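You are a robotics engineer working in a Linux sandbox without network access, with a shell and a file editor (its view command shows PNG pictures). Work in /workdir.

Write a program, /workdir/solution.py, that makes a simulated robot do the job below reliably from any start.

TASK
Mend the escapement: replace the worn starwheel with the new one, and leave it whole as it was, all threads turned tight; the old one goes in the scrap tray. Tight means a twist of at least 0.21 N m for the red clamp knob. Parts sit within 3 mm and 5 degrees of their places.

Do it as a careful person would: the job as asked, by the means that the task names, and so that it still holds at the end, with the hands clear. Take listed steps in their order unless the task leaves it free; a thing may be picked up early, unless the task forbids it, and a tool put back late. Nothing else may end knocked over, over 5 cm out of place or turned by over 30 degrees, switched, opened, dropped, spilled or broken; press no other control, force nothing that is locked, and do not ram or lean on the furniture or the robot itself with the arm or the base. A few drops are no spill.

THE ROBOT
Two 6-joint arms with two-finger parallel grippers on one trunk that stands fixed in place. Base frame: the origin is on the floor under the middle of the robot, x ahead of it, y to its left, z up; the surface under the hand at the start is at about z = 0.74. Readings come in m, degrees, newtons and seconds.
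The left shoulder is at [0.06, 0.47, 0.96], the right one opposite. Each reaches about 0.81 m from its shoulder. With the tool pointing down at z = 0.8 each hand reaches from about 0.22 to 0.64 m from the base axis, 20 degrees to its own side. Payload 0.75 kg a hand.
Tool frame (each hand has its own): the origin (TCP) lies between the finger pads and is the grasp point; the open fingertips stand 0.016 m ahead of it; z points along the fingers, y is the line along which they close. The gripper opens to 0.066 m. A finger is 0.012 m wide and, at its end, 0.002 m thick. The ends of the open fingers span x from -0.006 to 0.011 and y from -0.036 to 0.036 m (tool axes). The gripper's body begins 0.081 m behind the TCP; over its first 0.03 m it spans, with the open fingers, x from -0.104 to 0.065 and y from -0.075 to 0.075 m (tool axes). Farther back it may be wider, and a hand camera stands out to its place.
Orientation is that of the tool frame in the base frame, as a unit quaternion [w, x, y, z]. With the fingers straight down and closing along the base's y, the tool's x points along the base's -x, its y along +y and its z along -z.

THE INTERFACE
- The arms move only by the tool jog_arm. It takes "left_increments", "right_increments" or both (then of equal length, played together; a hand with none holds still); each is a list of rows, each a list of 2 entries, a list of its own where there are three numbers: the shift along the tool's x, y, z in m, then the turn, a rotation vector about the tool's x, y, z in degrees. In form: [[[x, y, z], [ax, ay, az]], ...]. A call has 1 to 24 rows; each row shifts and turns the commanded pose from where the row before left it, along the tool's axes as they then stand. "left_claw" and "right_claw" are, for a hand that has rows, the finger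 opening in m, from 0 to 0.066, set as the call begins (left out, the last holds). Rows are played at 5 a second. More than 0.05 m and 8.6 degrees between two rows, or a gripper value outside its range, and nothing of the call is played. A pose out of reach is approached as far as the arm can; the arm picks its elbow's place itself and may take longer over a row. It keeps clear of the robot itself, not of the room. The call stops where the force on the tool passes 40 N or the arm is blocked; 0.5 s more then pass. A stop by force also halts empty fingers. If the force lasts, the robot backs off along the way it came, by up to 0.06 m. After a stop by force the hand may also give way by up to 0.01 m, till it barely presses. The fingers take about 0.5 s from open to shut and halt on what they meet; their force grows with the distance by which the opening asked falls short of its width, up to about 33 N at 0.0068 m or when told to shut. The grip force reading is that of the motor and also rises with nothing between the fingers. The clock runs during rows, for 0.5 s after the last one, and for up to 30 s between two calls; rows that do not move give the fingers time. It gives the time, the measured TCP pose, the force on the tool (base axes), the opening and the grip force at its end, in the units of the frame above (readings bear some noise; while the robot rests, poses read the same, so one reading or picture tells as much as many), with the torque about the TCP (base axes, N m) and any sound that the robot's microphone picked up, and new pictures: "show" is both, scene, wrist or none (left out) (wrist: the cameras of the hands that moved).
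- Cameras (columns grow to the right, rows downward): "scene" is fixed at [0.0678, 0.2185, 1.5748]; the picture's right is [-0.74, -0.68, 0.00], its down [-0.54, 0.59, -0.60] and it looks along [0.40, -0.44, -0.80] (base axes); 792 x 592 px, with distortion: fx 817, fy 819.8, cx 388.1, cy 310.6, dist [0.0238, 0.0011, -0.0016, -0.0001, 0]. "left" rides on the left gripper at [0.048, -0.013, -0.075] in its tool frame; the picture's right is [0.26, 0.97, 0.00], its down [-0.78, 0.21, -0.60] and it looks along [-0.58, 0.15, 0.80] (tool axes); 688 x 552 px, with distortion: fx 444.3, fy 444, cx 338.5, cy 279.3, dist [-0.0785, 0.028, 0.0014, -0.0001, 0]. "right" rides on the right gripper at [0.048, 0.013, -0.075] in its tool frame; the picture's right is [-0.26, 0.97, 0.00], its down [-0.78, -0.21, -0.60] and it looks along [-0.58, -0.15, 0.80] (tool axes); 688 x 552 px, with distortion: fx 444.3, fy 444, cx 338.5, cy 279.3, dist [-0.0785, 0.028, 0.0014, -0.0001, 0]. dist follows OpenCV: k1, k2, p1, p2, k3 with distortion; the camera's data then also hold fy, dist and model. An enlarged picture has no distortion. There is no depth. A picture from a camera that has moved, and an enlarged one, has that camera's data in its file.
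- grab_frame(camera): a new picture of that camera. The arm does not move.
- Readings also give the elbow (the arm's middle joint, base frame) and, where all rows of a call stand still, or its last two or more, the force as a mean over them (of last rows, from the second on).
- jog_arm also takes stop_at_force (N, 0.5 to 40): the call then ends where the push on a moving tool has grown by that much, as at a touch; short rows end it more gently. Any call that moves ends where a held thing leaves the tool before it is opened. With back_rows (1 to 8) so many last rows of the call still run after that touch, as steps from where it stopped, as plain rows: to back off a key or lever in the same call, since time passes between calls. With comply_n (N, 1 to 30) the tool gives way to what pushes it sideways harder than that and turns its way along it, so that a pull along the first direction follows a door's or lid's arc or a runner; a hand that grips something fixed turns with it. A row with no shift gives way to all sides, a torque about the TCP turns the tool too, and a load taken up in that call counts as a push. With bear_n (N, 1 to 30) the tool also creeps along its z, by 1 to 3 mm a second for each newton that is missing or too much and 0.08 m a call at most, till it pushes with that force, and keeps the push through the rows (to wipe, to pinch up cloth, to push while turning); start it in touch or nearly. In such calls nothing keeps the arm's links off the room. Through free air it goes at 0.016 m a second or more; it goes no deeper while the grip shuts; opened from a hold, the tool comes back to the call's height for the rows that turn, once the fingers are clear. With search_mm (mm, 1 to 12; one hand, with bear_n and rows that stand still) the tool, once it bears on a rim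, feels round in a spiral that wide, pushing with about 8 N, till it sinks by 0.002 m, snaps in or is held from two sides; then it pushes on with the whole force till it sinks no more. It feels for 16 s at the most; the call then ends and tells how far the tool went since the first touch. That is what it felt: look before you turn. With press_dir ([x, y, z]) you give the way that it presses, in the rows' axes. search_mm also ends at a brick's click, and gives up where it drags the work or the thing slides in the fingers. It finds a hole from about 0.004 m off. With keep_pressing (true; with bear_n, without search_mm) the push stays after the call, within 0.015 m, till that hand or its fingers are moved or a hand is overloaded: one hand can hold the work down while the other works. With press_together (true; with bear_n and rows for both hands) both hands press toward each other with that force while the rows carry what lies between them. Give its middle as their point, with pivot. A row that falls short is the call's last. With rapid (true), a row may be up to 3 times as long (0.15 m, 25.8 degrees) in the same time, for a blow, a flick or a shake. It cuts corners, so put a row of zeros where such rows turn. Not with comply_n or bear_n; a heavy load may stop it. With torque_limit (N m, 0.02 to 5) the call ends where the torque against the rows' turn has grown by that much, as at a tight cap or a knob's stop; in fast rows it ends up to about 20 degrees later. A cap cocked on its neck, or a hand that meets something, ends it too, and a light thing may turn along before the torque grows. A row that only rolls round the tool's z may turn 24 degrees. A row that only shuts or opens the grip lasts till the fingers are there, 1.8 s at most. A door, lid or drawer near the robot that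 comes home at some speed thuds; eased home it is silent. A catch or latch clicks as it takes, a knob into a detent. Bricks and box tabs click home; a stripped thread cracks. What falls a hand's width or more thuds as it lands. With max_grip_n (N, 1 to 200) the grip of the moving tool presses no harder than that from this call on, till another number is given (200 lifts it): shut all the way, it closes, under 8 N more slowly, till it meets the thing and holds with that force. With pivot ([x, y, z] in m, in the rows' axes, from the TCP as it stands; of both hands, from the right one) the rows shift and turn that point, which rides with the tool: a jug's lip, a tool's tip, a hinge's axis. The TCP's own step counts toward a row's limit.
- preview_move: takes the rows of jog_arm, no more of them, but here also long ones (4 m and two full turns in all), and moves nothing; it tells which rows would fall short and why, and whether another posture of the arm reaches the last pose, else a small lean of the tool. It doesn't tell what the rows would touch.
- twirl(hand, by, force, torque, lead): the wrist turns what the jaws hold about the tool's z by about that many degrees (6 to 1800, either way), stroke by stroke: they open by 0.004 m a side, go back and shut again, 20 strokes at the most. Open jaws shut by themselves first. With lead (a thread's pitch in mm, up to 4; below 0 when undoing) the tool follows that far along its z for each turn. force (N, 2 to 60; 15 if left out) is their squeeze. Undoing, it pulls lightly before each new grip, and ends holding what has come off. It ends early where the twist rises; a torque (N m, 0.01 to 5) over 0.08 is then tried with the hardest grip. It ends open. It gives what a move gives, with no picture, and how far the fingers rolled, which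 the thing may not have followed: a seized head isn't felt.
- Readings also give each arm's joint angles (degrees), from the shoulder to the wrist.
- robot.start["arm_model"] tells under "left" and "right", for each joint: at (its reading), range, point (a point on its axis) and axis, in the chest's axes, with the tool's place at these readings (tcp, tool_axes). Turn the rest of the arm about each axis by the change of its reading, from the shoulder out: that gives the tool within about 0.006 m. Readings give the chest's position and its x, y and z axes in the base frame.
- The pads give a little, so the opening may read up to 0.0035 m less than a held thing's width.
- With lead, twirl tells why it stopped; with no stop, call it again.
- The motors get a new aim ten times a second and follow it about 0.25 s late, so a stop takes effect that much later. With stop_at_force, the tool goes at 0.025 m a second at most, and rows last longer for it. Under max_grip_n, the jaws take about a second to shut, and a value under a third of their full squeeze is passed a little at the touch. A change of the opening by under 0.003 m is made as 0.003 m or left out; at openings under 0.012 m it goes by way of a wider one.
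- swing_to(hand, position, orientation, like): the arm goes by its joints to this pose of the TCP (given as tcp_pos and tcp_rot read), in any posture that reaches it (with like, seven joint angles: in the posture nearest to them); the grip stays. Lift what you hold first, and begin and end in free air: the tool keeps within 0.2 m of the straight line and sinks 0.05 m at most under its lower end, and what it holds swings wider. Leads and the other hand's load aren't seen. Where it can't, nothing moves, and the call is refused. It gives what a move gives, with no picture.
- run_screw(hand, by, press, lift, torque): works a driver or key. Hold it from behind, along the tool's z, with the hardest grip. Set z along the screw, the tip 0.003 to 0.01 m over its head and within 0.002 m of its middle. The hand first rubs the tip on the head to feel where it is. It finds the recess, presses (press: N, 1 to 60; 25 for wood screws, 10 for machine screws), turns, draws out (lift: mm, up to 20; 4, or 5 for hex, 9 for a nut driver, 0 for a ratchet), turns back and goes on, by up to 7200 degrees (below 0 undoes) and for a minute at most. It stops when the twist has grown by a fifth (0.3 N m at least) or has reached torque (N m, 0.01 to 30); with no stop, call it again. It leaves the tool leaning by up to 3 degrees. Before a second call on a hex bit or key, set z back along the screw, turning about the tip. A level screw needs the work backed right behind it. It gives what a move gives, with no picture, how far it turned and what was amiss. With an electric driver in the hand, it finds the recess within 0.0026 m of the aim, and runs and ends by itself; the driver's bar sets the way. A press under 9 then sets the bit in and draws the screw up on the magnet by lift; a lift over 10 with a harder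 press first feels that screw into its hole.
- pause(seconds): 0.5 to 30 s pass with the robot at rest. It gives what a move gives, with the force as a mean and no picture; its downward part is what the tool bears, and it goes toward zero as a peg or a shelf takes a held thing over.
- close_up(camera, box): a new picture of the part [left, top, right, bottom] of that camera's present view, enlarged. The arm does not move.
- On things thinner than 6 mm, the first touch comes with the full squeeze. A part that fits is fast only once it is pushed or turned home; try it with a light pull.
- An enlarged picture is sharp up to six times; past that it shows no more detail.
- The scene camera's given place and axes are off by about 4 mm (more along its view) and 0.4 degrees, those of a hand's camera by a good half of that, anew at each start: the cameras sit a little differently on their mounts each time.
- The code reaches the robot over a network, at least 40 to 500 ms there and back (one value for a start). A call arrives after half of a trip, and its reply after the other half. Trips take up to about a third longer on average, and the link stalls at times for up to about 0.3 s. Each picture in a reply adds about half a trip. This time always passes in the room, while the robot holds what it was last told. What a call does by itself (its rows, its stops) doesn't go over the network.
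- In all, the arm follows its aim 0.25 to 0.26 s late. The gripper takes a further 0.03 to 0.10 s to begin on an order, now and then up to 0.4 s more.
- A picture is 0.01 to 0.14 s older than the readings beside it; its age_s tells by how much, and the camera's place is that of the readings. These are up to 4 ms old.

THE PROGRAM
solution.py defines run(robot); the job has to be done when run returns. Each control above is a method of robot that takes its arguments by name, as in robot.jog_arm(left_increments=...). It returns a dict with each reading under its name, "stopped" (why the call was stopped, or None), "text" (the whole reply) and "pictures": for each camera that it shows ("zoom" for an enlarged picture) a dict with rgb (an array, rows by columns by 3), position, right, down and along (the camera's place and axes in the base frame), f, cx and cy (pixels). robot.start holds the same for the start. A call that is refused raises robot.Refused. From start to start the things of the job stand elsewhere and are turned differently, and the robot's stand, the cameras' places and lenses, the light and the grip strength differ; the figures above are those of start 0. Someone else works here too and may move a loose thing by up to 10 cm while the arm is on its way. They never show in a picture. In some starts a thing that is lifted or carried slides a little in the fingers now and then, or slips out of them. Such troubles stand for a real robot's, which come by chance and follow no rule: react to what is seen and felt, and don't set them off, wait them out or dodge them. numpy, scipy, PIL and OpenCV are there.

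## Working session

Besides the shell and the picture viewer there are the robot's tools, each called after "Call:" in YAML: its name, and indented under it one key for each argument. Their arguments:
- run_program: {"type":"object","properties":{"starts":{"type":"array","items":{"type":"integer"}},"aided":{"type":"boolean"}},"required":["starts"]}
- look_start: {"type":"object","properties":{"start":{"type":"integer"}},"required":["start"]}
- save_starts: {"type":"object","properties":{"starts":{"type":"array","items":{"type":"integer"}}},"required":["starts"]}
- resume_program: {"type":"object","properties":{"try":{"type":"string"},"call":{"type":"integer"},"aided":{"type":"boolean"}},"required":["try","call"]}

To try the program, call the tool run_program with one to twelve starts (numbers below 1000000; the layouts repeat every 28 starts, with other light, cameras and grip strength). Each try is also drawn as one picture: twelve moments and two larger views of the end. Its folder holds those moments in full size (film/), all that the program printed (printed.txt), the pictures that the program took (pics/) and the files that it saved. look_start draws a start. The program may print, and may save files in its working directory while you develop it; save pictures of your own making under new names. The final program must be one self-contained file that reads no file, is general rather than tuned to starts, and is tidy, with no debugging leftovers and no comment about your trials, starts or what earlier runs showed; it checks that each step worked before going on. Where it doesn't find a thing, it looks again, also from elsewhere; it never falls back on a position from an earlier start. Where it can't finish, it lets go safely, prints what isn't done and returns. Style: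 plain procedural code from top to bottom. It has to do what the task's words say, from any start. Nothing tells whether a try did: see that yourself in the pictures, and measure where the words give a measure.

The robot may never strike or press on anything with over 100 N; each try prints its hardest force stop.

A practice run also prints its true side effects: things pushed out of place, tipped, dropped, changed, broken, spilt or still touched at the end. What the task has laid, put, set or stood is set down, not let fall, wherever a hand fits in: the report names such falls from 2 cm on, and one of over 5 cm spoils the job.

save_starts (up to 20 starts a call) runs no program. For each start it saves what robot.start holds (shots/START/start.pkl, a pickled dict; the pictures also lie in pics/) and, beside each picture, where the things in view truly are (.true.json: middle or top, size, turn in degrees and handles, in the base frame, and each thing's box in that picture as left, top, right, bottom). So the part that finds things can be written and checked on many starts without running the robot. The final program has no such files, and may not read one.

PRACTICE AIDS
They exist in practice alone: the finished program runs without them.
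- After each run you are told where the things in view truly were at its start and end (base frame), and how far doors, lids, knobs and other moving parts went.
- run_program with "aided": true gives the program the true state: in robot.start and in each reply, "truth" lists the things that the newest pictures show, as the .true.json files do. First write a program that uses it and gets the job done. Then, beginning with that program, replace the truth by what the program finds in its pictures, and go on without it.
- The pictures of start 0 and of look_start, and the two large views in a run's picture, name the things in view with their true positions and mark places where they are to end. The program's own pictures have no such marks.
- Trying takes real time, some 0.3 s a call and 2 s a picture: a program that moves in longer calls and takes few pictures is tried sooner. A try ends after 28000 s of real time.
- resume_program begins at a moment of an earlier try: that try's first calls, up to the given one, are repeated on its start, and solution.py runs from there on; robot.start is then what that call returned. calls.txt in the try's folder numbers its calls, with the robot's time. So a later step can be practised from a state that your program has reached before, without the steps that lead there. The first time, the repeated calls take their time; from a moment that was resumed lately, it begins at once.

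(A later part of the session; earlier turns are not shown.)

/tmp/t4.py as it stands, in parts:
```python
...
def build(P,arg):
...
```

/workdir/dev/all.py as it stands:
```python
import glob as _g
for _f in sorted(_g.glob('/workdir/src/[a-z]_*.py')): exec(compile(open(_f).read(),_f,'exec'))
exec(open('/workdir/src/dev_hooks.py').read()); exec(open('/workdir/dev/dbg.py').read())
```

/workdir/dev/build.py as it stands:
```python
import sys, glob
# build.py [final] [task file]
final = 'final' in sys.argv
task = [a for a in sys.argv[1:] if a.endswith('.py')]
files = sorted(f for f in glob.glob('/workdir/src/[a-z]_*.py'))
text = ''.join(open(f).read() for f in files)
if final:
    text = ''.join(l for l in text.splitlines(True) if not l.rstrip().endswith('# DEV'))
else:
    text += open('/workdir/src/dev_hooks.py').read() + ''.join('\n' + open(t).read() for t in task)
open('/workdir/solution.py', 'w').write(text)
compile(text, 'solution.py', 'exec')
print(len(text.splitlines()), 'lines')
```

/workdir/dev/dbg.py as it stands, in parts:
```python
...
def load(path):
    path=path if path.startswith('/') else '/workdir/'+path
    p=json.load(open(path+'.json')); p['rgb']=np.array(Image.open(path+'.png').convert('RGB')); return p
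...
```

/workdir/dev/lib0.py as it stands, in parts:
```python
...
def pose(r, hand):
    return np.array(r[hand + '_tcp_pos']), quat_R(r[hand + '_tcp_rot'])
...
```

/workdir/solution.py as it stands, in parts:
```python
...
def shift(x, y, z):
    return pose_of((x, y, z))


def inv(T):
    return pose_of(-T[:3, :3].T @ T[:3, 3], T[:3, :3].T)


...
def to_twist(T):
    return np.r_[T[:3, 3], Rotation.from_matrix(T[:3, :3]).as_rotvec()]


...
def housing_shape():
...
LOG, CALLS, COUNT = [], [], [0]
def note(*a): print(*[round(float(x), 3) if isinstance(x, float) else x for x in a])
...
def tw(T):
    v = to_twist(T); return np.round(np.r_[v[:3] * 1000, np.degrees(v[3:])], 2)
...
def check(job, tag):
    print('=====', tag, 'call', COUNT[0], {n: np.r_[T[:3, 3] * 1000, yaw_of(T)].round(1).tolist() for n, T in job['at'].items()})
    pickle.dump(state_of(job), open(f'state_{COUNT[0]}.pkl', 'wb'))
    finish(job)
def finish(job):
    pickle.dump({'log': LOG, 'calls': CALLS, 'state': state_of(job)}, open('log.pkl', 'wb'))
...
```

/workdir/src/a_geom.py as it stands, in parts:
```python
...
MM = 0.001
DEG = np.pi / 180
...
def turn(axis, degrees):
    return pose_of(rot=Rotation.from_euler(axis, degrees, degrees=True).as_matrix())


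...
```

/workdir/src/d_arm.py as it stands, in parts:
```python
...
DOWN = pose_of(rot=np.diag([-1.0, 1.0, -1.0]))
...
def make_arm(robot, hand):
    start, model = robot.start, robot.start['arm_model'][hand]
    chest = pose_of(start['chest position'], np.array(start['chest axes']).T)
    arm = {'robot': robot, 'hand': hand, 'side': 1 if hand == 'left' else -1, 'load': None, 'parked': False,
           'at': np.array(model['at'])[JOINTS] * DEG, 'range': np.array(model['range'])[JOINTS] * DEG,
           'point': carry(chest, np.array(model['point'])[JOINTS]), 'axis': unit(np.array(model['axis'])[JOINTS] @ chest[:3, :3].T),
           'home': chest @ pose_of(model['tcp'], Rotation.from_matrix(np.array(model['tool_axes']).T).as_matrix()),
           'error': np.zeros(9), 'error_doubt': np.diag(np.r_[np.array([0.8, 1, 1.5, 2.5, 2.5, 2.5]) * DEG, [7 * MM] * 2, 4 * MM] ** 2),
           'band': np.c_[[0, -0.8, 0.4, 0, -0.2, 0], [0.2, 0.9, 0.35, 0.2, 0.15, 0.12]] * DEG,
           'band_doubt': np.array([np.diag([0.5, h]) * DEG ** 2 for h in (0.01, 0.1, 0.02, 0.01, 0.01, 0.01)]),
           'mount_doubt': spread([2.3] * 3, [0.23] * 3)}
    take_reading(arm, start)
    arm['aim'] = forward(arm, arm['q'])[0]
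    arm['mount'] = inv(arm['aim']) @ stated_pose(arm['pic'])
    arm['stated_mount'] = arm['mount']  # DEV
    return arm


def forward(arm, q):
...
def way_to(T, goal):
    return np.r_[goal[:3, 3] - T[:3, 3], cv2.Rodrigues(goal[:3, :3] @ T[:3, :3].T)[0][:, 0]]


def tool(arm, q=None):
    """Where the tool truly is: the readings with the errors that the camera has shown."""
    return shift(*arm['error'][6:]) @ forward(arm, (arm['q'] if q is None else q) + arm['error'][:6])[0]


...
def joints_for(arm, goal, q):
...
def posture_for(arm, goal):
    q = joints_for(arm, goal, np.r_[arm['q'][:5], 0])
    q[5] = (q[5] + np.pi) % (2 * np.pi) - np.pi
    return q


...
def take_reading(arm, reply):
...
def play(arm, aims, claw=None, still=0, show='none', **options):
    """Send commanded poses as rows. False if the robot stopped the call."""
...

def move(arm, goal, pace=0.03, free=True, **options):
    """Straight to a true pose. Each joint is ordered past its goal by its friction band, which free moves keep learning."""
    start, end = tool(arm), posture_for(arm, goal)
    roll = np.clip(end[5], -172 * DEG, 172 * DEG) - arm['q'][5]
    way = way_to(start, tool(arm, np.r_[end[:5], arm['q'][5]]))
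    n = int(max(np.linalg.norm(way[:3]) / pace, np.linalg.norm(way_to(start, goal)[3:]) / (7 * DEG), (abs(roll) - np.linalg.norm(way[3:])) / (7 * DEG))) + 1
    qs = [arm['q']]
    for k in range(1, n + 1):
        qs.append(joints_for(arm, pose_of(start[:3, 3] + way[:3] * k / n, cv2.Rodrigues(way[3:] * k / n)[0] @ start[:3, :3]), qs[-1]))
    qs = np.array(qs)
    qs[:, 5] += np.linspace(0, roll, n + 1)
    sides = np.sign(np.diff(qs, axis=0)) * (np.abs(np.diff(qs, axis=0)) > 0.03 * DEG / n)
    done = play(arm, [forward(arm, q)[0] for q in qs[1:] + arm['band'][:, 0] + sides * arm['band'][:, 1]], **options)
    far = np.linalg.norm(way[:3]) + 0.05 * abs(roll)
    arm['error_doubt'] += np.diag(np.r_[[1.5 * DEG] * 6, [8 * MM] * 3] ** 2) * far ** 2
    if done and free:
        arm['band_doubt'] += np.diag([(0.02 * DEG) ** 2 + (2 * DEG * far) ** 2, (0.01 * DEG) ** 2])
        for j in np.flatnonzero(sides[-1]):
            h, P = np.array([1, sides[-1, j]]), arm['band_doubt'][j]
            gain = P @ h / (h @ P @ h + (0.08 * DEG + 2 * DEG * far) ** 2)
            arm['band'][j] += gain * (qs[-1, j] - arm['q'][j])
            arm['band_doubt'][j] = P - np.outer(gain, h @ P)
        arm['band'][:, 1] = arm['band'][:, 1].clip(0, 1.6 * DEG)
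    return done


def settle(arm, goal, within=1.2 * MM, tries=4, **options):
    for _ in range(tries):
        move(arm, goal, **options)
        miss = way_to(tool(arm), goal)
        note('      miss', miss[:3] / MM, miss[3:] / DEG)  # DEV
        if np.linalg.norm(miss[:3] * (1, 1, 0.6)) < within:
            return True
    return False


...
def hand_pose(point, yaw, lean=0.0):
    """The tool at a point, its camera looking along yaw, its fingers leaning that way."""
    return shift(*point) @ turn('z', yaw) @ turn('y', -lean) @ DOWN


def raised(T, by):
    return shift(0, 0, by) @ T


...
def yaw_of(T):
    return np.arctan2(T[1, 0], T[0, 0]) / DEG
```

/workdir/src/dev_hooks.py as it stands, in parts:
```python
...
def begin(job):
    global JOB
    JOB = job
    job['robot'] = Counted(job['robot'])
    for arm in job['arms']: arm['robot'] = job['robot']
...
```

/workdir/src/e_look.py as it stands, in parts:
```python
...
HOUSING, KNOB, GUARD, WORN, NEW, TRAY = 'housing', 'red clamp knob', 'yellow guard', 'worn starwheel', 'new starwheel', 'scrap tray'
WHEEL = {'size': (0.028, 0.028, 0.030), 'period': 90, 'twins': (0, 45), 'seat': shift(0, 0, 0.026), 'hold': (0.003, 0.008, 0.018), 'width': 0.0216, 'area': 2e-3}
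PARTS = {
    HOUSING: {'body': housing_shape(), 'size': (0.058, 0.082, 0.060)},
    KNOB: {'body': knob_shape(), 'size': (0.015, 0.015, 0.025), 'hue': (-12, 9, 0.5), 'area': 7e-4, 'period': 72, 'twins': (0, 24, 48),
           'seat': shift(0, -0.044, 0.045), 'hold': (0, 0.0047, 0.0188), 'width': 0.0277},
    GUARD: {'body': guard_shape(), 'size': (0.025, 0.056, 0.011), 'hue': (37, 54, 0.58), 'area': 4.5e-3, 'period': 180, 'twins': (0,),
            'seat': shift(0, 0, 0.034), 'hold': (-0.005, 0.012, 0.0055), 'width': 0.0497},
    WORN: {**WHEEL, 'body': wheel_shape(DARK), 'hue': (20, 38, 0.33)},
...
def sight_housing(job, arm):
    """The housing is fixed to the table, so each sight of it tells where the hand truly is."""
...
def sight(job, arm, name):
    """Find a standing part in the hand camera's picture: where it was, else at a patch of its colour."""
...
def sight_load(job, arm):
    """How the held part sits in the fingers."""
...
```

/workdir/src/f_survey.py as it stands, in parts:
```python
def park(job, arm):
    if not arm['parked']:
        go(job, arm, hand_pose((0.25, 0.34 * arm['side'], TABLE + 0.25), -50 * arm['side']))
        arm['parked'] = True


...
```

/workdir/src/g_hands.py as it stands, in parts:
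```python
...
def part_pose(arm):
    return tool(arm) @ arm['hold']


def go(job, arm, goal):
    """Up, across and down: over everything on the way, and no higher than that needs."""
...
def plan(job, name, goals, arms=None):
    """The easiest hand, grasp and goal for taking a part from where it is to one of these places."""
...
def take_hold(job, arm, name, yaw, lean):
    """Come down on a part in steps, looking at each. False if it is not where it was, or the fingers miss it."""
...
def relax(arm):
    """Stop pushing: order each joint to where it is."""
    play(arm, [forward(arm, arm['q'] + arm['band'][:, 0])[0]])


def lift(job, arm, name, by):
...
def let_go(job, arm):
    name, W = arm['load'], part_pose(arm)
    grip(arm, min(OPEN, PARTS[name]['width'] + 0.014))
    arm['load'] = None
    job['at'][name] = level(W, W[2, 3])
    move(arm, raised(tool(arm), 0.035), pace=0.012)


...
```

Call:
run_program:
  starts: [0]
  aided: true

```text
start 0: the program ran to its end; ended at 212 s after 169 calls; force stops 0; side effects: none; picture: runs/007_start0/film.png
truly, at the start (base frame, m): new starwheel middle [0.46, 0.106, 0.755], turned -98.0 degrees; yellow guard middle [0.44, -0.03, 0.779], turned -90.0 degrees; red clamp knob middle [0.44, -0.074, 0.797], turned -90.0 degrees; worn starwheel middle [0.44, -0.03, 0.781], turned -90.0 degrees; scrap top [0.462, -0.225, 0.744], turned -118.0 degrees; scrap tray middle [0.462, -0.225, 0.754], turned -118.0 degrees; blue gripper unit middle [0.529, -0.515, 0.765], turned 98.0 degrees; black star knob middle [0.62, -0.515, 0.75], turned -90.0 degrees; leaflet middle [0.744, -0.121, 0.873], turned -76.0 degrees; blue gripper unit middle [0.531, -0.615, 0.765], turned -82.0 degrees; red clamp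 bar middle [0.62, -0.61, 0.746], turned -95.0 degrees
truly, at the end (base frame, m): new starwheel middle [0.46, 0.106, 0.755], turned -98.0 degrees; yellow guard middle [0.44, -0.03, 0.779], turned -90.0 degrees; red clamp knob middle [0.44, -0.074, 0.797], turned -90.0 degrees; worn starwheel middle [0.44, -0.03, 0.781], turned -90.0 degrees; scrap top [0.462, -0.225, 0.744], turned -118.0 degrees; scrap tray middle [0.462, -0.225, 0.754], turned -118.0 degrees; leaflet middle [0.744, -0.121, 0.873], turned -76.0 degrees
```

```bash
cd /workdir; cat > /tmp/t6.py <<'EOF'
exec(open('/workdir/dev/all.py').read())
o=pickle.load(open('runs/007_start0/steps.pkl','rb')); R=turn('z',49)[:3,:3]
a0=o[0][1][:3,3]; p0=np.array(o[0][2])
for k,(tag,aim,p,rot,q,F,M,el) in enumerate(o):
    if tag=='z' and k%2: continue
    print(tag,((aim[:3,3]-a0)@R*1000).round(1),((np.array(p)-p0)@R*1000).round(1),[q[i] for i in (0,1,3,4,5)],(np.array(F)@R).round(0))
EOF
python /tmp/t6.py
```

```text
r [0. 0. 0.] [0. 0. 0.] [49.0, 57.0, 41.6, -0.3, 82.3] [-4.  1. -2.]
r [0.5 0.  0. ] [ 0.1 -0.   0.3] [49.0, 57.0, 41.6, -0.3, 82.3] [-3. -1. -1.]
r [1. 0. 0.] [ 2.1 -0.   4.5] [49.0, 57.0, 40.7, -0.3, 82.8] [-6. -0.  0.]
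r [1.5 0.  0. ] [ 4.2 -0.1  8.6] [49.0, 57.0, 39.9, -0.3, 83.2] [-8.  1.  0.]
r [2. 0. 0.] [ 4.2 -0.2  8.6] [49.0, 57.0, 39.9, -0.3, 83.2] [-7. -2. -0.]
r [2.5 0.  0. ] [ 5.  -0.1  9. ] [49.0, 57.5, 39.0, -0.3, 83.7] [-8.  0. -1.]
r [3. 0. 0.] [ 5.  -0.1  9. ] [49.0, 57.5, 39.0, -0.3, 83.7] [-8. -0. -1.]
r [3.5 0.  0. ] [ 6.4 -0.2  9.2] [49.0, 57.9, 38.1, -0.3, 84.1] [-8.  0.  0.]
r [4. 0. 0.] [ 6.4 -0.2  9.2] [49.0, 57.9, 38.1, -0.3, 84.1] [-8. -0.  0.]
r [4.5 0.  0. ] [ 6.6 -0.2  9.2] [49.0, 57.9, 38.1, -0.3, 84.1] [-7.  0.  0.]
r [5. 0. 0.] [ 6.9 -0.3  9.5] [49.0, 58.0, 37.7, -0.3, 84.3] [-8. -1.  0.]
r [5.5 0.  0. ] [ 7.8 -0.1  9.1] [49.0, 58.6, 36.7, -0.3, 84.8] [-9.  0.  1.]
r [6. 0. 0.] [ 7.8 -0.1  9.1] [49.0, 58.6, 36.7, -0.3, 84.8] [-8. -0.  0.]
r [6.5 0.  0. ] [ 7.9 -0.1  9.1] [49.0, 58.6, 36.6, -0.3, 84.8] [-7.  0. -0.]
r [6. 0. 0.] [ 8.4 -0.2  9.7] [49.0, 58.7, 36.5, -0.3, 85.0] [-9. -1.  1.]
r [5.5 0.  0. ] [ 8.4 -0.1  9.7] [49.0, 58.7, 36.4, -0.3, 85.0] [-8. -1. -0.]
r [5. 0. 0.] [ 8.4 -0.1  9.5] [49.0, 58.7, 36.4, -0.3, 85.0] [1. 0. 1.]
r [4.5 0.  0. ] [6.7 0.5 5.5] [49.0, 58.7, 37.2, -0.1, 84.6] [-4. -0. -0.]
r [4. 0. 0.] [6.7 0.5 5.5] [49.0, 58.7, 37.2, -0.1, 84.6] [-3.  0.  1.]
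r [3.5 0.  0. ] [5.6 0.4 3.2] [49.0, 58.7, 37.6, -0.1, 84.4] [5. 0. 1.]
r [3. 0. 0.] [5.6 0.3 3.2] [49.0, 58.7, 37.7, -0.1, 84.4] [5. 0. 2.]
r [2.5 0.  0. ] [4.  0.4 0.2] [49.0, 58.7, 38.3, 0.0, 84.1] [ 8.  0. -0.]
r [2. 0. 0.] [ 1.6  0.3 -4.4] [49.0, 58.7, 39.2, 0.0, 83.7] [ 6.  1. -1.]
r [1.5 0.  0. ] [ 1.   0.4 -5.9] [49.0, 58.6, 39.6, 0.0, 83.4] [10. -1. -0.]
r [1. 0. 0.] [-0.4  0.5 -7.8] [49.0, 58.6, 40.0, 0.0, 83.2] [10. -0. -2.]
r [0.5 0.  0. ] [-0.4  0.5 -7.5] [49.0, 58.5, 40.1, 0.0, 83.2] [11. -0. -1.]
r [0. 0. 0.] [-0.1  0.2 -7.2] [49.0, 58.5, 40.1, 0.0, 83.2] [11. -0. -2.]
r [-0.5 -0.   0. ] [-1.3  0.3 -8.3] [49.0, 58.2, 40.9, 0.0, 82.8] [12. -0. -0.]
r [-1. -0.  0.] [-1.5  0.2 -8.3] [49.0, 58.1, 41.1, 0.0, 82.7] [11.  0. -1.]
r [-1.5 -0.   0. ] [-2.3  0.2 -7. ] [48.9, 57.6, 41.8, 0.0, 82.4] [11.  1. -2.]
r [-2. -0.  0.] [-2.2  0.2 -6.8] [48.9, 57.6, 41.8, 0.0, 82.3] [10.  1. -1.]
r [-2.5 -0.   0. ] [-3.3  0.2 -7.7] [48.9, 57.4, 42.4, 0.0, 82.1] [11.  0. -1.]
r [-3. -0.  0.] [-3.3  0.2 -7.4] [48.9, 57.3, 42.4, 0.0, 82.1] [10. -0. -1.]
r [-3.5 -0.   0. ] [-4.4  0.2 -6.9] [48.9, 56.9, 43.2, 0.0, 81.7] [12. -1. -1.]
r [-4. -0.  0.] [-4.4  0.2 -6.6] [48.9, 56.9, 43.2, 0.0, 81.7] [10.  1. -1.]
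r [-4.5 -0.   0. ] [-5.5 -0.  -7.1] [48.9, 56.5, 43.9, 0.0, 81.4] [11. -0. -1.]
r [-4. -0.  0.] [-5.5  0.  -6.7] [48.9, 56.5, 43.9, 0.0, 81.4] [ 1.  0. -3.]
r [-3.5 -0.   0. ] [-5.3  0.3 -6.2] [48.9, 56.4, 43.9, 0.0, 81.4] [ 2.  0. -2.]
r [-3. -0.  0.] [-3.3  0.1 -1.5] [48.9, 56.4, 43.1, 0.0, 81.8] [-2.  0. -1.]
r [-2.5 -0.   0. ] [-3.   0.1 -1.2] [48.9, 56.4, 43.0, 0.0, 81.8] [-2.  1. -2.]
r [-2. -0.  0.] [-2.3  0.1  0.1] [48.9, 56.4, 42.8, 0.0, 81.9] [-3.  1. -1.]
r [-1.5 -0.   0. ] [-1.   0.1  2.4] [48.9, 56.4, 42.4, 0.0, 82.1] [-5. -1. -0.]
r [-1. -0.  0.] [0.2 0.1 4.3] [48.9, 56.4, 42.0, 0.0, 82.3] [-6.  1. -1.]
r [-0.5 -0.   0. ] [2.  0.  8.1] [48.9, 56.4, 41.2, 0.0, 82.6] [-4. -1.  0.]
t [-0.5  0.5  0. ] [2.  0.  8.4] [48.9, 56.4, 41.1, 0.0, 82.7] [-7. -0. -1.]
t [-0.5  1.   0. ] [2.  0.  8.4] [48.9, 56.4, 41.1, 0.0, 82.7] [-6.  0.  1.]
t [-0.5  1.5  0. ] [2.1 0.1 8.3] [48.9, 56.5, 41.1, 0.0, 82.7] [-8.  1. -0.]
t [-0.5  2.   0. ] [2.1 0.1 8.2] [48.9, 56.5, 41.1, 0.0, 82.7] [2. 0. 0.]
t [-0.5  2.5  0. ] [1.9 1.1 7.9] [49.0, 56.5, 41.1, 0.0, 82.7] [ 0. -0.  0.]
t [-0.5  3.   0. ] [1.8 1.2 7.7] [49.0, 56.5, 41.1, 0.0, 82.7] [ 1. -0. -0.]
t [-0.5  3.5  0. ] [1.8 1.7 7.6] [49.0, 56.5, 41.1, 0.0, 82.7] [-8. -0.  0.]
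t [-0.5  4.   0. ] [1.9 2.3 7.6] [49.1, 56.5, 41.1, 0.1, 82.7] [2. 0. 1.]
t [-0.5  4.5  0. ] [1.7 2.3 7.4] [49.1, 56.5, 41.1, 0.1, 82.7] [2. 0. 0.]
t [-0.5  5.   0. ] [1.7 2.6 7. ] [49.2, 56.5, 41.2, 0.1, 82.7] [ 4. -0. -0.]
t [-0.5  5.5  0. ] [1.6 3.1 6.9] [49.2, 56.5, 41.2, 0.1, 82.7] [-6. -0. -0.]
t [-0.5  6.   0. ] [1.8 5.  7.1] [49.4, 56.6, 41.1, 0.1, 82.7] [-7. -0. -1.]
t [-0.5  6.5  0. ] [1.8 5.  7.1] [49.4, 56.6, 41.1, 0.1, 82.7] [-7. -0. -0.]
t [-0.5  7.   0. ] [1.9 5.1 7.2] [49.4, 56.6, 41.1, 0.1, 82.7] [-6. -1.  0.]
t [-0.5  6.5  0. ] [1.8 5.1 6.8] [49.4, 56.6, 41.1, 0.1, 82.7] [ 3. -0.  1.]
t [-0.5  6.   0. ] [1.7 5.2 6.7] [49.4, 56.6, 41.1, 0.1, 82.7] [-4. -0. -0.]
t [-0.5  5.5  0. ] [1.8 5.3 6.7] [49.4, 56.6, 41.1, 0.1, 82.7] [-3.  0.  0.]
t [-0.5  5.   0. ] [1.9 5.2 6.7] [49.4, 56.6, 41.1, 0.1, 82.7] [-4.  0.  0.]
t [-0.5  4.5  0. ] [1.9 5.2 6.7] [49.4, 56.6, 41.1, 0.1, 82.7] [-1. -1.  1.]
t [-0.5  4.   0. ] [1.8 5.1 6.6] [49.4, 56.6, 41.1, 0.1, 82.7] [-2.  1.  1.]
t [-0.5  3.5  0. ] [1.8 5.  6.6] [49.4, 56.6, 41.1, 0.1, 82.7] [-2.  0.  0.]
t [-0.5  3.   0. ] [1.8 4.2 6.3] [49.3, 56.7, 41.0, 0.1, 82.7] [0. 0. 0.]
t [-0.5  2.5  0. ] [1.7 3.5 6.3] [49.2, 56.7, 41.0, 0.1, 82.7] [-1. -0. -1.]
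t [-0.5  2.   0. ] [1.8 3.  6.5] [49.2, 56.7, 41.0, 0.1, 82.7] [ 0. -1. -0.]
t [-0.5  1.5  0. ] [1.8 2.4 6.5] [49.1, 56.7, 41.0, 0.1, 82.7] [ 0.  0. -0.]
t [-0.5  1.   0. ] [1.6 1.8 6.3] [49.1, 56.7, 41.1, 0.1, 82.7] [-0. -1.  0.]
t [-0.5  0.5  0. ] [1.5 1.3 6.2] [49.0, 56.7, 41.1, 0.1, 82.7] [1. 0. 0.]
t [-0.5 -0.   0. ] [1.4 1.2 6.1] [49.0, 56.7, 41.1, 0.1, 82.7] [1. 0. 0.]
t [-0.5 -0.5  0. ] [1.4 1.2 5.9] [49.0, 56.7, 41.1, 0.1, 82.7] [1. 0. 0.]
t [-0.5 -1.   0. ] [1.5 0.6 6.4] [48.9, 56.7, 41.0, 0.1, 82.8] [-6.  0. -0.]
t [-0.5 -1.5  0. ] [1.6 0.3 6.4] [48.9, 56.7, 41.0, 0.1, 82.8] [ 3. -1.  0.]
t [-0.5 -2.   0. ] [1.4 0.  6.3] [48.9, 56.7, 41.0, 0.1, 82.8] [3. 1. 1.]
t [-0.5 -2.5  0. ] [ 1.6 -0.6  6.3] [48.8, 56.7, 41.0, 0.1, 82.8] [-6.  0.  1.]
t [-0.5 -3.   0. ] [ 1.7 -0.8  6.4] [48.8, 56.7, 41.0, 0.1, 82.8] [-6.  1. -0.]
t [-0.5 -3.5  0. ] [ 1.8 -1.3  6.4] [48.8, 56.7, 41.0, 0.1, 82.8] [4. 1. 0.]
t [-0.5 -4.   0. ] [ 1.6 -1.9  6.2] [48.7, 56.7, 41.0, 0.1, 82.8] [3. 0. 1.]
t [-0.5 -3.5  0. ] [ 1.4 -2.1  5.8] [48.7, 56.7, 41.0, 0.1, 82.8] [ 3. -1.  0.]
t [-0.5 -3.   0. ] [ 1.6 -2.1  5.7] [48.7, 56.7, 41.1, 0.1, 82.7] [ 3. -0.  1.]
t [-0.5 -2.5  0. ] [ 1.5 -2.2  5.6] [48.7, 56.7, 41.1, 0.1, 82.7] [-1. -1. -0.]
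t [-0.5 -2.   0. ] [ 1.5 -2.2  5.5] [48.7, 56.7, 41.1, 0.1, 82.7] [ 0. -0.  1.]
t [-0.5 -1.5  0. ] [ 1.5 -2.2  5.4] [48.7, 56.7, 41.1, 0.1, 82.7] [0. 1. 2.]
t [-0.5 -1.   0. ] [ 1.5 -2.2  5.4] [48.7, 56.7, 41.1, 0.1, 82.7] [-1. -0.  0.]
t [-0.5 -0.5  0. ] [ 2.1 -1.9  6.4] [48.7, 56.7, 40.9, 0.1, 82.8] [-7. -0.  0.]
t [-0.5 -0.   0. ] [ 2.3 -1.9  7. ] [48.7, 56.8, 40.7, 0.1, 82.9] [-7.  0.  0.]
z [-0.5 -0.  -1. ] [ 2.4 -1.8  7. ] [48.7, 56.8, 40.7, 0.1, 82.9] [-3. -0.  0.]
z [-0.5 -0.  -3. ] [ 2.2 -1.9  4.7] [48.7, 56.8, 41.1, 0.1, 82.5] [-4. -0.  0.]
z [-0.5 -0.  -5. ] [ 1.8 -1.9  3.2] [48.7, 56.8, 41.3, 0.1, 82.2] [-4. -0.  1.]
z [-0.5 -0.  -7. ] [ 2.2 -1.8  2.9] [48.7, 56.9, 41.3, 0.1, 82.1] [-4. -1.  1.]
z [-0.5 -0.  -9. ] [ 2.6 -1.7  1.2] [48.7, 56.9, 41.6, 0.1, 81.7] [-0.  0.  1.]
z [ -0.5  -0.  -11. ] [ 2.2 -1.4 -1.5] [48.7, 56.9, 42.0, 0.1, 81.2] [ 2. -1.  2.]
z [ -0.5  -0.  -11. ] [ 2.3 -1.3 -2. ] [48.7, 56.9, 42.1, 0.1, 81.1] [-1. -1.  1.]
z [-0.5 -0.  -9. ] [ 2.3 -1.3 -2.1] [48.8, 57.0, 42.1, 0.1, 81.1] [-1. -0. -0.]
z [-0.5 -0.  -7. ] [ 0.9 -1.2 -2.2] [48.8, 57.0, 42.1, 0.1, 81.5] [-4. -1. -2.]
z [-0.5 -0.  -5. ] [ 1.  -1.2 -0.6] [48.8, 57.0, 41.8, 0.1, 81.8] [ 2. -1.  0.]
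z [-0.5 -0.  -3. ] [ 0.6 -1.1  0.8] [48.8, 57.0, 41.5, 0.1, 82.3] [-4. -0.  0.]
z [-0.5 -0.  -1. ] [ 0.8 -1.   1.1] [48.8, 57.0, 41.4, 0.1, 82.3] [-2.  0. -1.]
z [-0.5 -0.   1. ] [ 0.3 -0.9  1.7] [48.8, 57.0, 41.3, 0.1, 82.6] [-2. -1. -1.]
z [-0.5 -0.   3. ] [-0.3 -0.8  2.5] [48.8, 57.0, 41.2, 0.1, 82.9] [-3.  1. -2.]
z [-0.5 -0.   5. ] [ 0.2 -0.8  5.5] [48.8, 56.9, 40.7, 0.1, 83.5] [-5. -0. -1.]
z [-0.5 -0.   7. ] [ 0.2 -0.7  5.9] [48.8, 56.9, 40.6, 0.1, 83.5] [ 3. -1. -1.]
z [-0.5 -0.   9. ] [-0.7 -0.6  7.6] [48.8, 56.9, 40.4, 0.1, 84.0] [-3.  0. -2.]
z [-0.5 -0.  11. ] [-0.3 -0.6  9.1] [48.8, 56.8, 40.2, 0.1, 84.2] [-2.  0. -1.]
z [-0.5 -0.  13. ] [ 0.  -0.8 11.5] [48.8, 56.8, 39.7, 0.1, 84.7] [-2. -0. -1.]
z [-0.5 -0.  15. ] [ 0.1 -0.6 13.7] [48.8, 56.8, 39.3, 0.1, 85.1] [-4.  0. -1.]
z [-0.5 -0.  17. ] [ 0.2 -0.6 14.1] [48.8, 56.7, 39.3, 0.1, 85.1] [ 4.  0. -0.]
z [-0.5 -0.  19. ] [-0.7 -0.5 15.6] [48.8, 56.7, 39.2, 0.1, 85.5] [-1.  0. -1.]
z [-0.5 -0.  21. ] [-0.6 -0.4 16.3] [48.8, 56.7, 39.1, 0.1, 85.7] [ 1. -0. -2.]
z [-0.5 -0.  23. ] [ 0.4 -0.6 20.8] [48.8, 56.6, 38.4, 0.1, 86.3] [-3. -0. -1.]
z [-0.5 -0.  21. ] [ 0.5 -0.5 21.3] [48.8, 56.6, 38.3, 0.1, 86.3] [ 4. -1.  0.]
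z [-0.5 -0.  19. ] [ 1.2 -0.5 21.4] [48.8, 56.5, 38.4, 0.1, 86.0] [-1.  0. -0.]
z [-0.5 -0.  17. ] [ 1.  -0.6 19.5] [48.8, 56.5, 38.8, 0.1, 85.6] [ 0. -0.  0.]
z [-0.5 -0.  15. ] [ 1.7 -0.5 19.5] [48.8, 56.5, 38.8, 0.1, 85.5] [2. 0. 0.]
z [-0.5 -0.  13. ] [ 1.7 -0.8 16.6] [48.8, 56.5, 39.4, 0.1, 84.8] [5. 1. 1.]
z [-0.5 -0.  11. ] [ 2.1 -0.7 16.2] [48.8, 56.5, 39.5, 0.1, 84.6] [ 4. -1.  0.]
z [-0.5 -0.   9. ] [ 1.4 -0.7 13.7] [48.8, 56.5, 40.0, 0.1, 84.2] [ 4. -0.  1.]
z [-0.5 -0.   7. ] [ 0.8 -0.4 10.2] [48.8, 56.5, 40.6, 0.1, 83.6] [5. 0. 0.]
z [-0.5 -0.   5. ] [ 0.7 -0.5 10. ] [48.8, 56.5, 40.7, 0.1, 83.5] [-2.  0.  0.]
z [-0.5 -0.   3. ] [ 1.2 -0.4  9.9] [48.8, 56.5, 40.7, 0.1, 83.4] [-2.  0.  1.]
z [-0.5 -0.   1. ] [ 1.9 -0.5  8.9] [48.8, 56.5, 40.8, 0.1, 83.0] [-3. -0.  1.]
z [-0.5 -0.  -1. ] [ 1.3 -0.4  6.6] [48.8, 56.5, 41.3, 0.1, 82.6] [ 0. -1.  1.]
z [-0.5 -0.  -3. ] [ 2.2 -0.5  6.3] [48.8, 56.5, 41.3, 0.1, 82.3] [1. 1. 1.]
z [-0.5 -0.  -5. ] [ 2.3 -0.5  4.1] [48.8, 56.7, 41.4, 0.1, 82.1] [-7.  0.  0.]
z [-0.5 -0.  -7. ] [ 2.3 -0.5  3.6] [48.8, 56.8, 41.3, 0.1, 82.1] [-6.  0.  1.]
```

```bash
cd /workdir; cat > /tmp/exp1.py <<'EOF'
def run(robot):
    job = {'robot': robot, 'arms': [make_arm(robot, hand) for hand in ('left', 'right')], 'at': {}}
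    begin(job)
    park(job, job['arms'][0]); arm = job['arms'][1]
    move(arm, hand_pose((0.44, -0.03, 0.90), 49)); move(arm, hand_pose((0.44, -0.03, 0.84), 49))
    rng = np.random.default_rng(1); out = []
    plain = play
    for mode, wig in (('A', []), ('B', [1, 0]), ('C', [2, -2, 2, 0]), ('A', []), ('B', [1, 0]), ('C', [2, -2, 2, 0])):
        def wiggled(arm, aims, **k):
            return plain(arm, aims + [aims[-1] @ turn('z', w) for w in wig], **k)
        globals()['play'] = wiggled
        M = []
        for k in range(8):
            goal = hand_pose(np.array((0.44, -0.03, 0.845)) + rng.normal(0, 0.002, 3), 49)
            for g in (raised(goal, 0.004), raised(goal, 0.004), goal):
                q0 = arm['q'].copy(); move(arm, g); M.append(way_to(tool(arm), g)[:3] @ turn('z', 49)[:3, :3] / MM)
                out.append((mode, q0, posture_for(arm, g), joints_for(arm, arm['aim'], arm['q']), arm['q'].copy()))
        M = np.array(M).reshape(-1, 3, 3)
        print(mode, np.sqrt((M ** 2).mean(0)).ravel(), arm['band'].ravel() / DEG)
    pickle.dump(out, open('steps.pkl', 'wb'))
EOF
python dev/build.py /tmp/exp1.py
```

```text
1019 lines
```

Call:
run_program:
  starts: [0]
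  aided: true

```text
start 0: the program ran to its end; ended at 219 s after 148 calls; force stops 0; side effects: none; picture: runs/008_start0/film.png
truly, at the start (base frame, m): new starwheel middle [0.46, 0.106, 0.755], turned -98.0 degrees; yellow guard middle [0.44, -0.03, 0.779], turned -90.0 degrees; red clamp knob middle [0.44, -0.074, 0.797], turned -90.0 degrees; worn starwheel middle [0.44, -0.03, 0.781], turned -90.0 degrees; scrap top [0.462, -0.225, 0.744], turned -118.0 degrees; scrap tray middle [0.462, -0.225, 0.754], turned -118.0 degrees; blue gripper unit middle [0.529, -0.515, 0.765], turned 98.0 degrees; black star knob middle [0.62, -0.515, 0.75], turned -90.0 degrees; leaflet middle [0.744, -0.121, 0.873], turned -76.0 degrees; blue gripper unit middle [0.531, -0.615, 0.765], turned -82.0 degrees; red clamp bar middle [0.62, -0.61, 0.746], turned -95.0 degrees
truly, at the end (base frame, m): new starwheel middle [0.46, 0.106, 0.755], turned -98.0 degrees; yellow guard middle [0.44, -0.03, 0.779], turned -90.0 degrees; red clamp knob middle [0.44, -0.074, 0.797], turned -90.0 degrees; worn starwheel middle [0.44, -0.03, 0.781], turned -90.0 degrees; scrap top [0.462, -0.225, 0.744], turned -118.0 degrees; scrap tray middle [0.462, -0.225, 0.754], turned -118.0 degrees; leaflet middle [0.744, -0.121, 0.873], turned -76.0 degrees
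A [0.7  0.8  2.1  1.03 0.53 2.93 1.03 0.51 2.94] [-0.01  0.21 -1.24  1.02  0.95  0.38  0.47  0.18 -0.59  0.11 -0.07  0.13]
B [0.77 0.66 0.69 0.44 0.5  1.19 0.89 0.43 1.99] [-0.01  0.15 -1.35  0.84  1.28  0.    0.45  0.08 -0.79  0.   -0.25  0.03]
C [0.85 0.77 1.86 0.69 0.59 2.07 0.81 0.27 1.63] [-0.01  0.13 -1.45  0.72  1.49  0.11  0.5   0.06 -0.93  0.07 -0.26  0.  ]
A [1.02 0.61 1.61 1.13 0.67 2.45 1.08 0.73 2.35] [ 0.    0.16 -1.57  1.04  1.55  0.27  0.53  0.11 -0.86  0.11 -0.    0.05]
B [0.43 0.5  1.63 0.53 0.88 1.96 0.93 0.68 2.07] [-0.02  0.16 -1.32  0.85  1.44  0.02  0.51  0.07 -0.93  0.   -0.24  0.01]
C [0.36 0.59 1.47 0.75 0.44 2.29 0.46 0.41 1.24] [-0.    0.12 -1.42  0.69  1.34  0.    0.45  0.07 -0.86  0.   -0.3   0.  ]
```

```bash
cd /workdir; python - <<'EOF'
s=open('src/d_arm.py').read()
s=s.replace('''def move(arm, goal, pace=0.03, free=True, **options):
    """Straight to a true pose. Each joint is ordered past its goal by its friction band, which free moves keep learning."""''','''def move(arm, goal, pace=0.03, free=True, wiggle=0, **options):
    """Straight to a true pose. Each joint is ordered past its goal by its friction band, which free moves keep learning.
    A wiggle (degrees of roll) at the end brings the arm to rest nearer to its order."""''')
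s=s.replace('''    done = play(arm, [forward(arm, q)[0] for q in qs[1:] + arm['band'][:, 0] + sides * arm['band'][:, 1]], **options)
''','''    aims = [forward(arm, q)[0] for q in qs[1:] + arm['band'][:, 0] + sides * arm['band'][:, 1]]
    done = play(arm, aims + [aims[-1] @ turn('z', k * wiggle) for k in (1, -1, 1, 0) if wiggle], **options)
''')
s=s.replace("np.c_[[0, -0.8, 0.4, 0, -0.2, 0], [0.2, 0.9, 0.35, 0.2, 0.15, 0.12]]","np.c_[[0, -0.8, 0.4, 0, -0.2, 0], [0.16, 0.85, 0.15, 0.12, 0.08, 0.05]]")
s=s.replace("for h in (0.01, 0.1, 0.02, 0.01, 0.01, 0.01)","for h in (0.005, 0.1, 0.01, 0.003, 0.003, 0.001)")
s=s.replace("gain = P @ h / (h @ P @ h + (0.08 * DEG + 2 * DEG * far) ** 2)","gain = P @ h / (h @ P @ h + ((0.06, 0.15, 0.2, 0.08, 0.12, 0.1)[j] * (1 if wiggle else 2) * DEG + 2 * DEG * far) ** 2)")
s=s.replace("(0.02 * DEG) ** 2 + (2 * DEG * far) ** 2, (0.01 * DEG) ** 2]","(0.015 * DEG) ** 2 + (3 * DEG * far) ** 2, (0.003 * DEG) ** 2 + (0.3 * DEG * far) ** 2]")
s=s.replace("        move(arm, goal, **options)\n        miss","        move(arm, goal, wiggle=1.5, **options)\n        miss").replace("(1, 1, 0.6)","(1, 1, 0.4)")
open('src/d_arm.py','w').write(s)
s=open('src/e_look.py').read()
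s=s.replace("'seat': shift(0, 0, 0.026),","'seat': shift(0, 0, 0.026), 'entry': 0.016,").replace("'seat': shift(0, -0.044, 0.045),","'seat': shift(0, -0.0441, 0.045), 'entry': 0.0093,").replace("'seat': shift(0, 0, 0.034),","'seat': shift(0, 0, 0.034), 'entry': 0.0203,")
s=s.replace("HOUSING: {'body': housing_shape(), 'size': (0.058, 0.082, 0.060)}","HOUSING: {'body': housing_shape(), 'size': (0.058, 0.082, 0.055)}")
open('src/e_look.py','w').write(s)
s=open('dev/build.py').read()
s=s.replace("open('/workdir/solution.py'","""state = [a for a in sys.argv[1:] if a.endswith('.pkl')]
if state:
    import base64, zlib
    text += f'''
import base64, zlib
def restore(robot):
    job = pickle.loads(zlib.decompress(base64.b64decode({base64.b64encode(zlib.compress(open(state[0], "rb").read()))!r})))
    job['robot'] = robot; begin(job); COUNT[0] = {int(state[0].split('_')[-1][:-4])}
    for arm in job['arms']:
        if arm['hand'] + '_tcp_pos' in robot.start: take_reading(arm, robot.start)
        else: take_reading(arm, job['robot'].pause(seconds=0.5))
    return job
'''
open('/workdir/solution.py'""")
open('dev/build.py','w').write(s)
EOF
cat >> src/g_hands.py <<'EOF'


def aim_for(arm, W):
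    """The tool's pose that brings the held part to W. The knob is turned by the wrist, so there the hand stays plumb."""
    T = W @ inv(arm['hold'])
    if arm['load'] == KNOB:
        T = hand_pose(T[:3, 3], yaw_of(T @ DOWN))
        T = shift(*(W - T @ arm['hold'])[:3, 3]) @ T
    return T


def off_seat(arm, seat):
    """How far the held part's holes are beside their pegs, and how high it is above its seat."""
    miss = to_twist(inv(seat) @ part_pose(arm))
    lever = {KNOB: 0, GUARD: 0.044}.get(arm['load'], 0.006)
    return np.hypot(abs(miss[0]) + lever * abs(miss[5]), miss[1]), miss[2]


def look_at_both(job, arm):
    return sight_housing(job, arm) & sight_load(job, arm)


def insert(job, arm, seat):
    entry = PARTS[arm['load']]['entry']
    go(job, arm, aim_for(arm, raised(seat, entry + 0.014)))
    look_at_both(job, arm)
    for attempt in range(5):
        for _ in range(4):
            settle(arm, aim_for(arm, raised(seat, entry + 0.004)), 0.7 * MM)
            look_at_both(job, arm)
            note('   hover', np.array(off_seat(arm, seat)) / MM, tw(inv(seat) @ part_pose(arm)))  # DEV
            if off_seat(arm, seat)[0] < 0.7 * MM:
                break
        for height in np.arange(entry + 0.001, -0.007, -0.003):
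            move(arm, aim_for(arm, raised(seat, height)), pace=0.003, free=False, wiggle=1)
            above = off_seat(arm, seat)[1]
            note('      down', height / MM, tw(inv(seat) @ part_pose(arm)), arm['reply'][arm['hand'] + '_force'])  # DEV
            if above - height > 0.0045:
                break
        relax(arm)
        look_at_both(job, arm)
        note('   stopped', tw(inv(seat) @ part_pose(arm)))  # DEV
        if off_seat(arm, seat)[1] < (entry - 0.0015 if arm['load'] == KNOB else 0.002):
            return True
    return False
EOF
cat > /tmp/exp1.py <<'EOF'
def run(robot):
    job = restore(robot)
    def seats(name, step): return [job['at'][HOUSING] @ PARTS[name]['seat'] @ turn('z', a) for a in range(0, 360, step)]
    for name, step in ((NEW, 90), (GUARD, 360), (KNOB, 15)):
        arm, yaw, lean, W = plan(job, name, seats(name, step))
        note(arm['hand'], yaw, lean, tw(W))
        note(take_hold(job, arm, name, yaw, lean))
        note(lift(job, arm, name, 0.012))
        check(job, name + ' held')
        if not insert(job, arm, W): return
        check(job, name + ' in')
        if name != KNOB:
            let_go(job, arm); job['seated'].add(name); job['at'][name] = W
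            sight_housing(job, arm); sight(job, arm, name)
    finish(job)
EOF
python dev/build.py /tmp/exp1.py runs/006_start0/state_145.pkl
```

```text
1070 lines
```

Call:
resume_program:
  try: "006_start0"
  call: 145
  aided: true

```text
start 0: the program crashed; ended at 340 s after 55 calls; force stops 0; side effects: none; picture: runs/009_start0/film.png
truly, at the start (base frame, m): new starwheel middle [0.46, 0.106, 0.755], turned -98.0 degrees; yellow guard middle [0.44, -0.03, 0.779], turned -90.0 degrees; red clamp knob middle [0.44, -0.074, 0.797], turned -90.0 degrees; worn starwheel middle [0.44, -0.03, 0.781], turned -90.0 degrees; scrap top [0.462, -0.225, 0.744], turned -118.0 degrees; scrap tray middle [0.462, -0.225, 0.754], turned -118.0 degrees; blue gripper unit middle [0.529, -0.515, 0.765], turned 98.0 degrees; black star knob middle [0.62, -0.515, 0.75], turned -90.0 degrees; leaflet middle [0.744, -0.121, 0.873], turned -76.0 degrees; blue gripper unit middle [0.531, -0.615, 0.765], turned -82.0 degrees; red clamp bar middle [0.62, -0.61, 0.746], turned -95.0 degrees
truly, at the end (base frame, m): new starwheel middle [0.44, -0.03, 0.781], turned -90.0 degrees; yellow guard middle [0.326, -0.131, 0.746], turned -98.0 degrees; red clamp knob middle [0.331, -0.03, 0.752], turned -18.0 degrees; worn starwheel middle [0.468, -0.228, 0.759], turned -107.0 degrees; scrap tray middle [0.462, -0.225, 0.754], turned -118.0 degrees; leaflet middle [0.744, -0.121, 0.873], turned -76.0 degrees; blue gripper unit middle [0.529, -0.515, 0.765], turned 98.0 degrees
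 186 
      miss [-0.57  0.72  0.71] [ 0.25 -0.16  0.55]
   see 326.3 housing [ 0.64 -0.03 -0.2   0.07 -0.01 -0.03] 0.99 158 
   see 326.3 yellow guard [-0.3  -0.31  0.47 -0.05  0.08 -0.01] 1.0 177 
      miss [-0.62 -0.73 -0.99] [-0.18  0.05  0.14]
   see 329.5 housing [ 0.4   0.46  0.11  0.08 -0.    0.01] 0.99 136 
   see 329.5 yellow guard [-0.26 -0.44  0.43 -0.03  0.07 -0.01] 1.0 176 
      miss [-0.6  -0.05  0.04] [ 0.04  0.14 -0.49]
   see 332.7 housing [ 0.21  0.03  0.18  0.02 -0.02 -0.02] 1.0 74 
   see 332.7 yellow guard [-0.07 -0.34  0.04  0.03  0.1   0.01] 0.98 175 
   grasp miss [-0.48 -0.23  0.39] [ 0.1   0.16 -0.5 ]
   gripped t 334.5 tool [ 324.01 -144.31  756.9 ] J [52.0, 34.2, 0.0, 102.3, -0.9, 43.8, -39.8] F [-1.6, -1.7, 2.0] [0.23, -0.06, 0.0] gap 0.0495 32.8
True
   lifted t 335.6 tool [ 325.48 -144.03  764.86] J [52.0, 33.1, 0.0, 102.3, -1.3, 44.5, -39.8] F [1.6, 2.4, -3.7] [0.09, -0.06, -0.01] gap 0.0495 32.8
   lifted t 336.6 tool [ 324.76 -144.21  771.03] J [52.0, 32.4, 0.0, 102.2, -1.2, 45.7, -39.9] F [0.2, -0.2, -5.3] [0.05, -0.11, 0.03] gap 0.0495 33.3
   see 337.7 held yellow guard [ 0.   -0.1   0.03  0.01  0.21 -0.  ] 0.98 161 
True
===== yellow guard held call 199 {'housing': [442.4, -36.1, 740.0, 0.2], 'scrap tray': [466.6, -235.5, 740.0, 60.6], 'red clamp knob': [332.2, -36.2, 740.0, 72.6], 'worn starwheel': [466.4, -234.9, 744.0, -14.1], 'new starwheel': [442.4, -35.6, 766.7, 90.0]}
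   !! 339.8 right stopped in row 2 (right hand): the held thing left the tool; the commanded pose is now the measured one ['stopped in row 2 (right hand): the held thing left the tool; the commanded pose is now the measured one']
Traceback (most recent call last):
  File "solution.py", line 1056, in run
    if not insert(job, arm, W): return
           ~~~~~~^^^^^^^^^^^^^
  File "solution.py", line 911, in insert
    go(job, arm, aim_for(arm, raised(seat, entry + 0.014)))
    ~~^^^^^^^^^^^^^^^^^^^^^^^^^^^^^^^^^^^^^^^^^^^^^^^^^^^^^
  File "solution.py", line 761, in go
    travel(arm, raised(via, height - via[2, 3]))
    ~~~~~~^^^^^^^^^^^^^^^^^^^^^^^^^^^^^^^^^^^^^^
  File "solution.py", line 769, in travel
    raise RuntimeError(f"the {arm['hand']} hand met something on its way")
RuntimeError: the right hand met something on its way
```

```bash
cd /workdir; head -62 runs/009_start0/printed.txt | cut -c1-200; ls runs/009_start0/pics | grep png | tr '\n' ' '
```

```text
left -57.558 15 [442.39 -36.09 766.     0.     0.    90.18]
   mount left  [ 1.61  2.04 -0.27  0.01 -0.09  0.01] 0.884 114
   see 255.2 housing [-4.6   8.72 -5.43  2.04 -0.05 -0.62] 0.97 139 
   see 255.2 new starwheel [-0.64 -2.16 -1.    0.25  0.37 -0.15] 0.72 116 
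      miss [-0.75 -0.38  2.45] [-0.17  0.31  0.6 ]
   see 258.6 housing [ 0.53 -0.    0.23  0.05  0.04 -0.01] 0.99 108 
   see 258.6 new starwheel [-0.1   0.2  -0.15  0.1  -0.1   0.2 ] 0.66 126 
      miss [0.38 0.24 1.1 ] [ 0.08 -0.24 -0.56]
   see 261.8 housing [-0.03 -0.06 -0.3   0.02 -0.01 -0.05] 0.98 94 
   see 261.8 new starwheel [ 0.09  0.24  0.01  0.05 -0.13  0.09] 0.62 110 
      miss [ 0.25 -0.37  0.25] [0.   0.05 0.07]
   see 265.0 housing [ 0.25 -0.27  0.27 -0.05 -0.02 -0.  ] 1.0 87 
   see 265.0 new starwheel [ 0.41  0.34  0.38  0.01 -0.13 -0.16] 0.59 93 
   grasp miss [ 0.32 -0.3   0.85] [0.02 0.02 0.06]
   gripped t 266.9 tool [462.19 101.21 765.36] J [41.0, 44.1, 0.0, 81.7, 5.2, 41.2, -21.2] F [1.0, -1.5, 4.0] [0.19, 0.16, -0.04] gap 0.0209 32.9
True
   lifted t 268.0 tool [460.73 102.93 767.01] J [41.0, 43.8, 0.0, 81.7, 4.8, 42.0, -20.7] F [0.9, -1.8, -2.9] [-0.11, -0.09, 0.04] gap 0.0209 32.5
   lifted t 269.2 tool [461.04 101.38 775.26] J [41.1, 43.0, 0.0, 81.5, 5.1, 42.8, -20.8] F [-0.4, -0.5, -2.8] [-0.04, -0.1, 0.0] gap 0.0209 33.2
   see 270.2 held new starwheel [-0.18 -0.04  0.19 -0.06 -0.14  0.01] 0.54 74 
True
===== new starwheel held call 159 {'housing': [442.4, -36.1, 740.0, 0.2], 'scrap tray': [466.6, -235.5, 740.0, 60.6], 'red clamp knob': [332.2, -36.2, 740.0, 72.6], 'yellow guard': [322.6, -138.3, 740
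   see 275.9 housing [-2.74  1.44 -0.69 -0.04  0.08 -0.02] 0.95 103 
   see 275.9 held new starwheel [ 0.    0.08 -0.06  0.24 -0.14 -0.22] 0.47 63 
      miss [ 0.63 -0.2   3.73] [-0.03 -0.19  0.15]
      miss [-1.44 -0.06 -2.12] [-0.2   0.16 -0.14]
      miss [-0.65  0.12 -0.74] [-0.09  0.09  0.12]
      miss [ 0.13  0.52 -0.07] [ 0.12 -0.15 -0.05]
   see 284.6 housing [-0.23  0.3  -0.12  0.03  0.03  0.05] 0.86 107 
   see 284.6 held new starwheel [ 0.    0.03 -0.01  0.12 -0.03 -0.01] 0.51 70 
   hover [ 0.95 20.49] [-0.95  0.02 20.49  0.22  0.14 -0.02]
      miss [ 0.55 -0.42  1.15] [-0.13 -0.18 -0.15]
      miss [ 0.44 -0.13  0.74] [-0.04 -0.02  0.15]
   see 289.8 housing [ 0.31 -0.1   0.33 -0.01 -0.04  0.  ] 0.88 109 
   see 289.8 held new starwheel [-0.01  0.02  0.04 -0.02  0.11 -0.11] 0.52 69 
   hover [ 0.65 19.47] [ 0.11  0.63 19.47  0.02  0.07 -0.25]
      down 17.0 [-0.24 -0.28 14.36  0.   -0.04  0.07] [-2.6, 3.4, -0.1]
      down 14.0 [-0.02 -0.36 14.85  0.03 -0.08  0.09] [1.3, -1.0, -1.6]
      down 11.0 [ 0.33  0.71  9.85 -0.05 -0.09  0.06] [-1.6, 2.3, 1.9]
      down 8.0 [-0.18 -0.03  7.16  0.15 -0.11  0.01] [-4.2, 5.2, 1.1]
      down 5.0 [ 0.43  0.6   2.68 -0.   -0.01  0.02] [5.2, -8.3, -3.1]
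      down 2.0 [-0.26  0.06  0.58 -0.06 -0.01 -0.18] [-3.3, 4.5, 1.6]
      down -1.0 [-0.09 -0.15 -0.01 -0.08  0.08  0.04] [0.2, -0.3, 11.4]
      down -4.0 [-0.12 -0.27 -0.03  0.08 -0.17 -0.04] [-2.6, 4.7, 12.5]
   see 307.5 housing [-0.13  0.28  0.11  0.03  0.05  0.  ] 0.86 102 
   see 307.5 held new starwheel [-0.23 -0.35 -0.21 -0.28  0.08 -0.17] 0.5 69 
   stopped [-0.43 -0.43 -0.25 -0.26 -0.02 -0.13]
===== new starwheel in call 181 {'housing': [442.4, -36.1, 740.0, 0.2], 'scrap tray': [466.6, -235.5, 740.0, 60.6], 'red clamp knob': [332.2, -36.2, 740.0, 72.6], 'yellow guard': [322.6, -138.3, 740.0
   see 312.4 housing [ 0.07 -0.38 -0.3  -0.06 -0.01 -0.04] 0.88 165 
   see 312.4 new starwheel [ 0.46  0.01  0.67 -0.02 -0.03 -0.2 ] 0.56 52 
right 90.603 0 [442.39 -36.09 774.     0.     0.     0.18]
   mount right  [-2.96  1.14  2.71  0.12 -0.06 -0.16] 0.924 134
   see 323.1 housing [-0.2   1.89 -0.56  0.39 -0.23 -0.04] 0.97 214 
   see 323.1 yellow guard [ 0.23 -0.17  2.24 -0.52  0.33 -0.22] 1.0 186 
      miss [-0.57  0.72  0.71] [ 0.25 -0.16  0.55]
   see 326.3 housing [ 0.64 -0.03 -0.2   0.07 -0.01 -0.03] 0.99 158 
   see 326.3 yellow guard [-0.3  -0.31  0.47 -0.05  0.08 -0.01] 1.0 177 
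      miss [-0.62 -0.73 -0.99] [-0.18  0.05  0.14]
   see 329.5 housing [ 0.4   0.46  0.11  0.08 -0.    0.01] 0.99 136 
   see 329.5 yellow guard [-0.26 -0.44  0.43 -0.03  0.07 -0.01] 1.0 176 
      miss [-0.6  -0.05  0.04] [ 0.04  0.14 -0.49]
   see 332.7 housing [ 0.21  0.03  0.18  0.02 -0.02 -0.02] 1.0 74 
   see 332.7 yellow guard [-0.07 -0.34  0.04  0.03  0.1   0.01] 0.98 175 
178_right.png 182_left.png 184_left.png 187_left.png 189_left.png 193_left.png 198_left.png 203_left.png 207_left.png 218_left.png 221_left.png 226_right.png 229_right.png 231_right.png 233_right.png 237_right.png 
```

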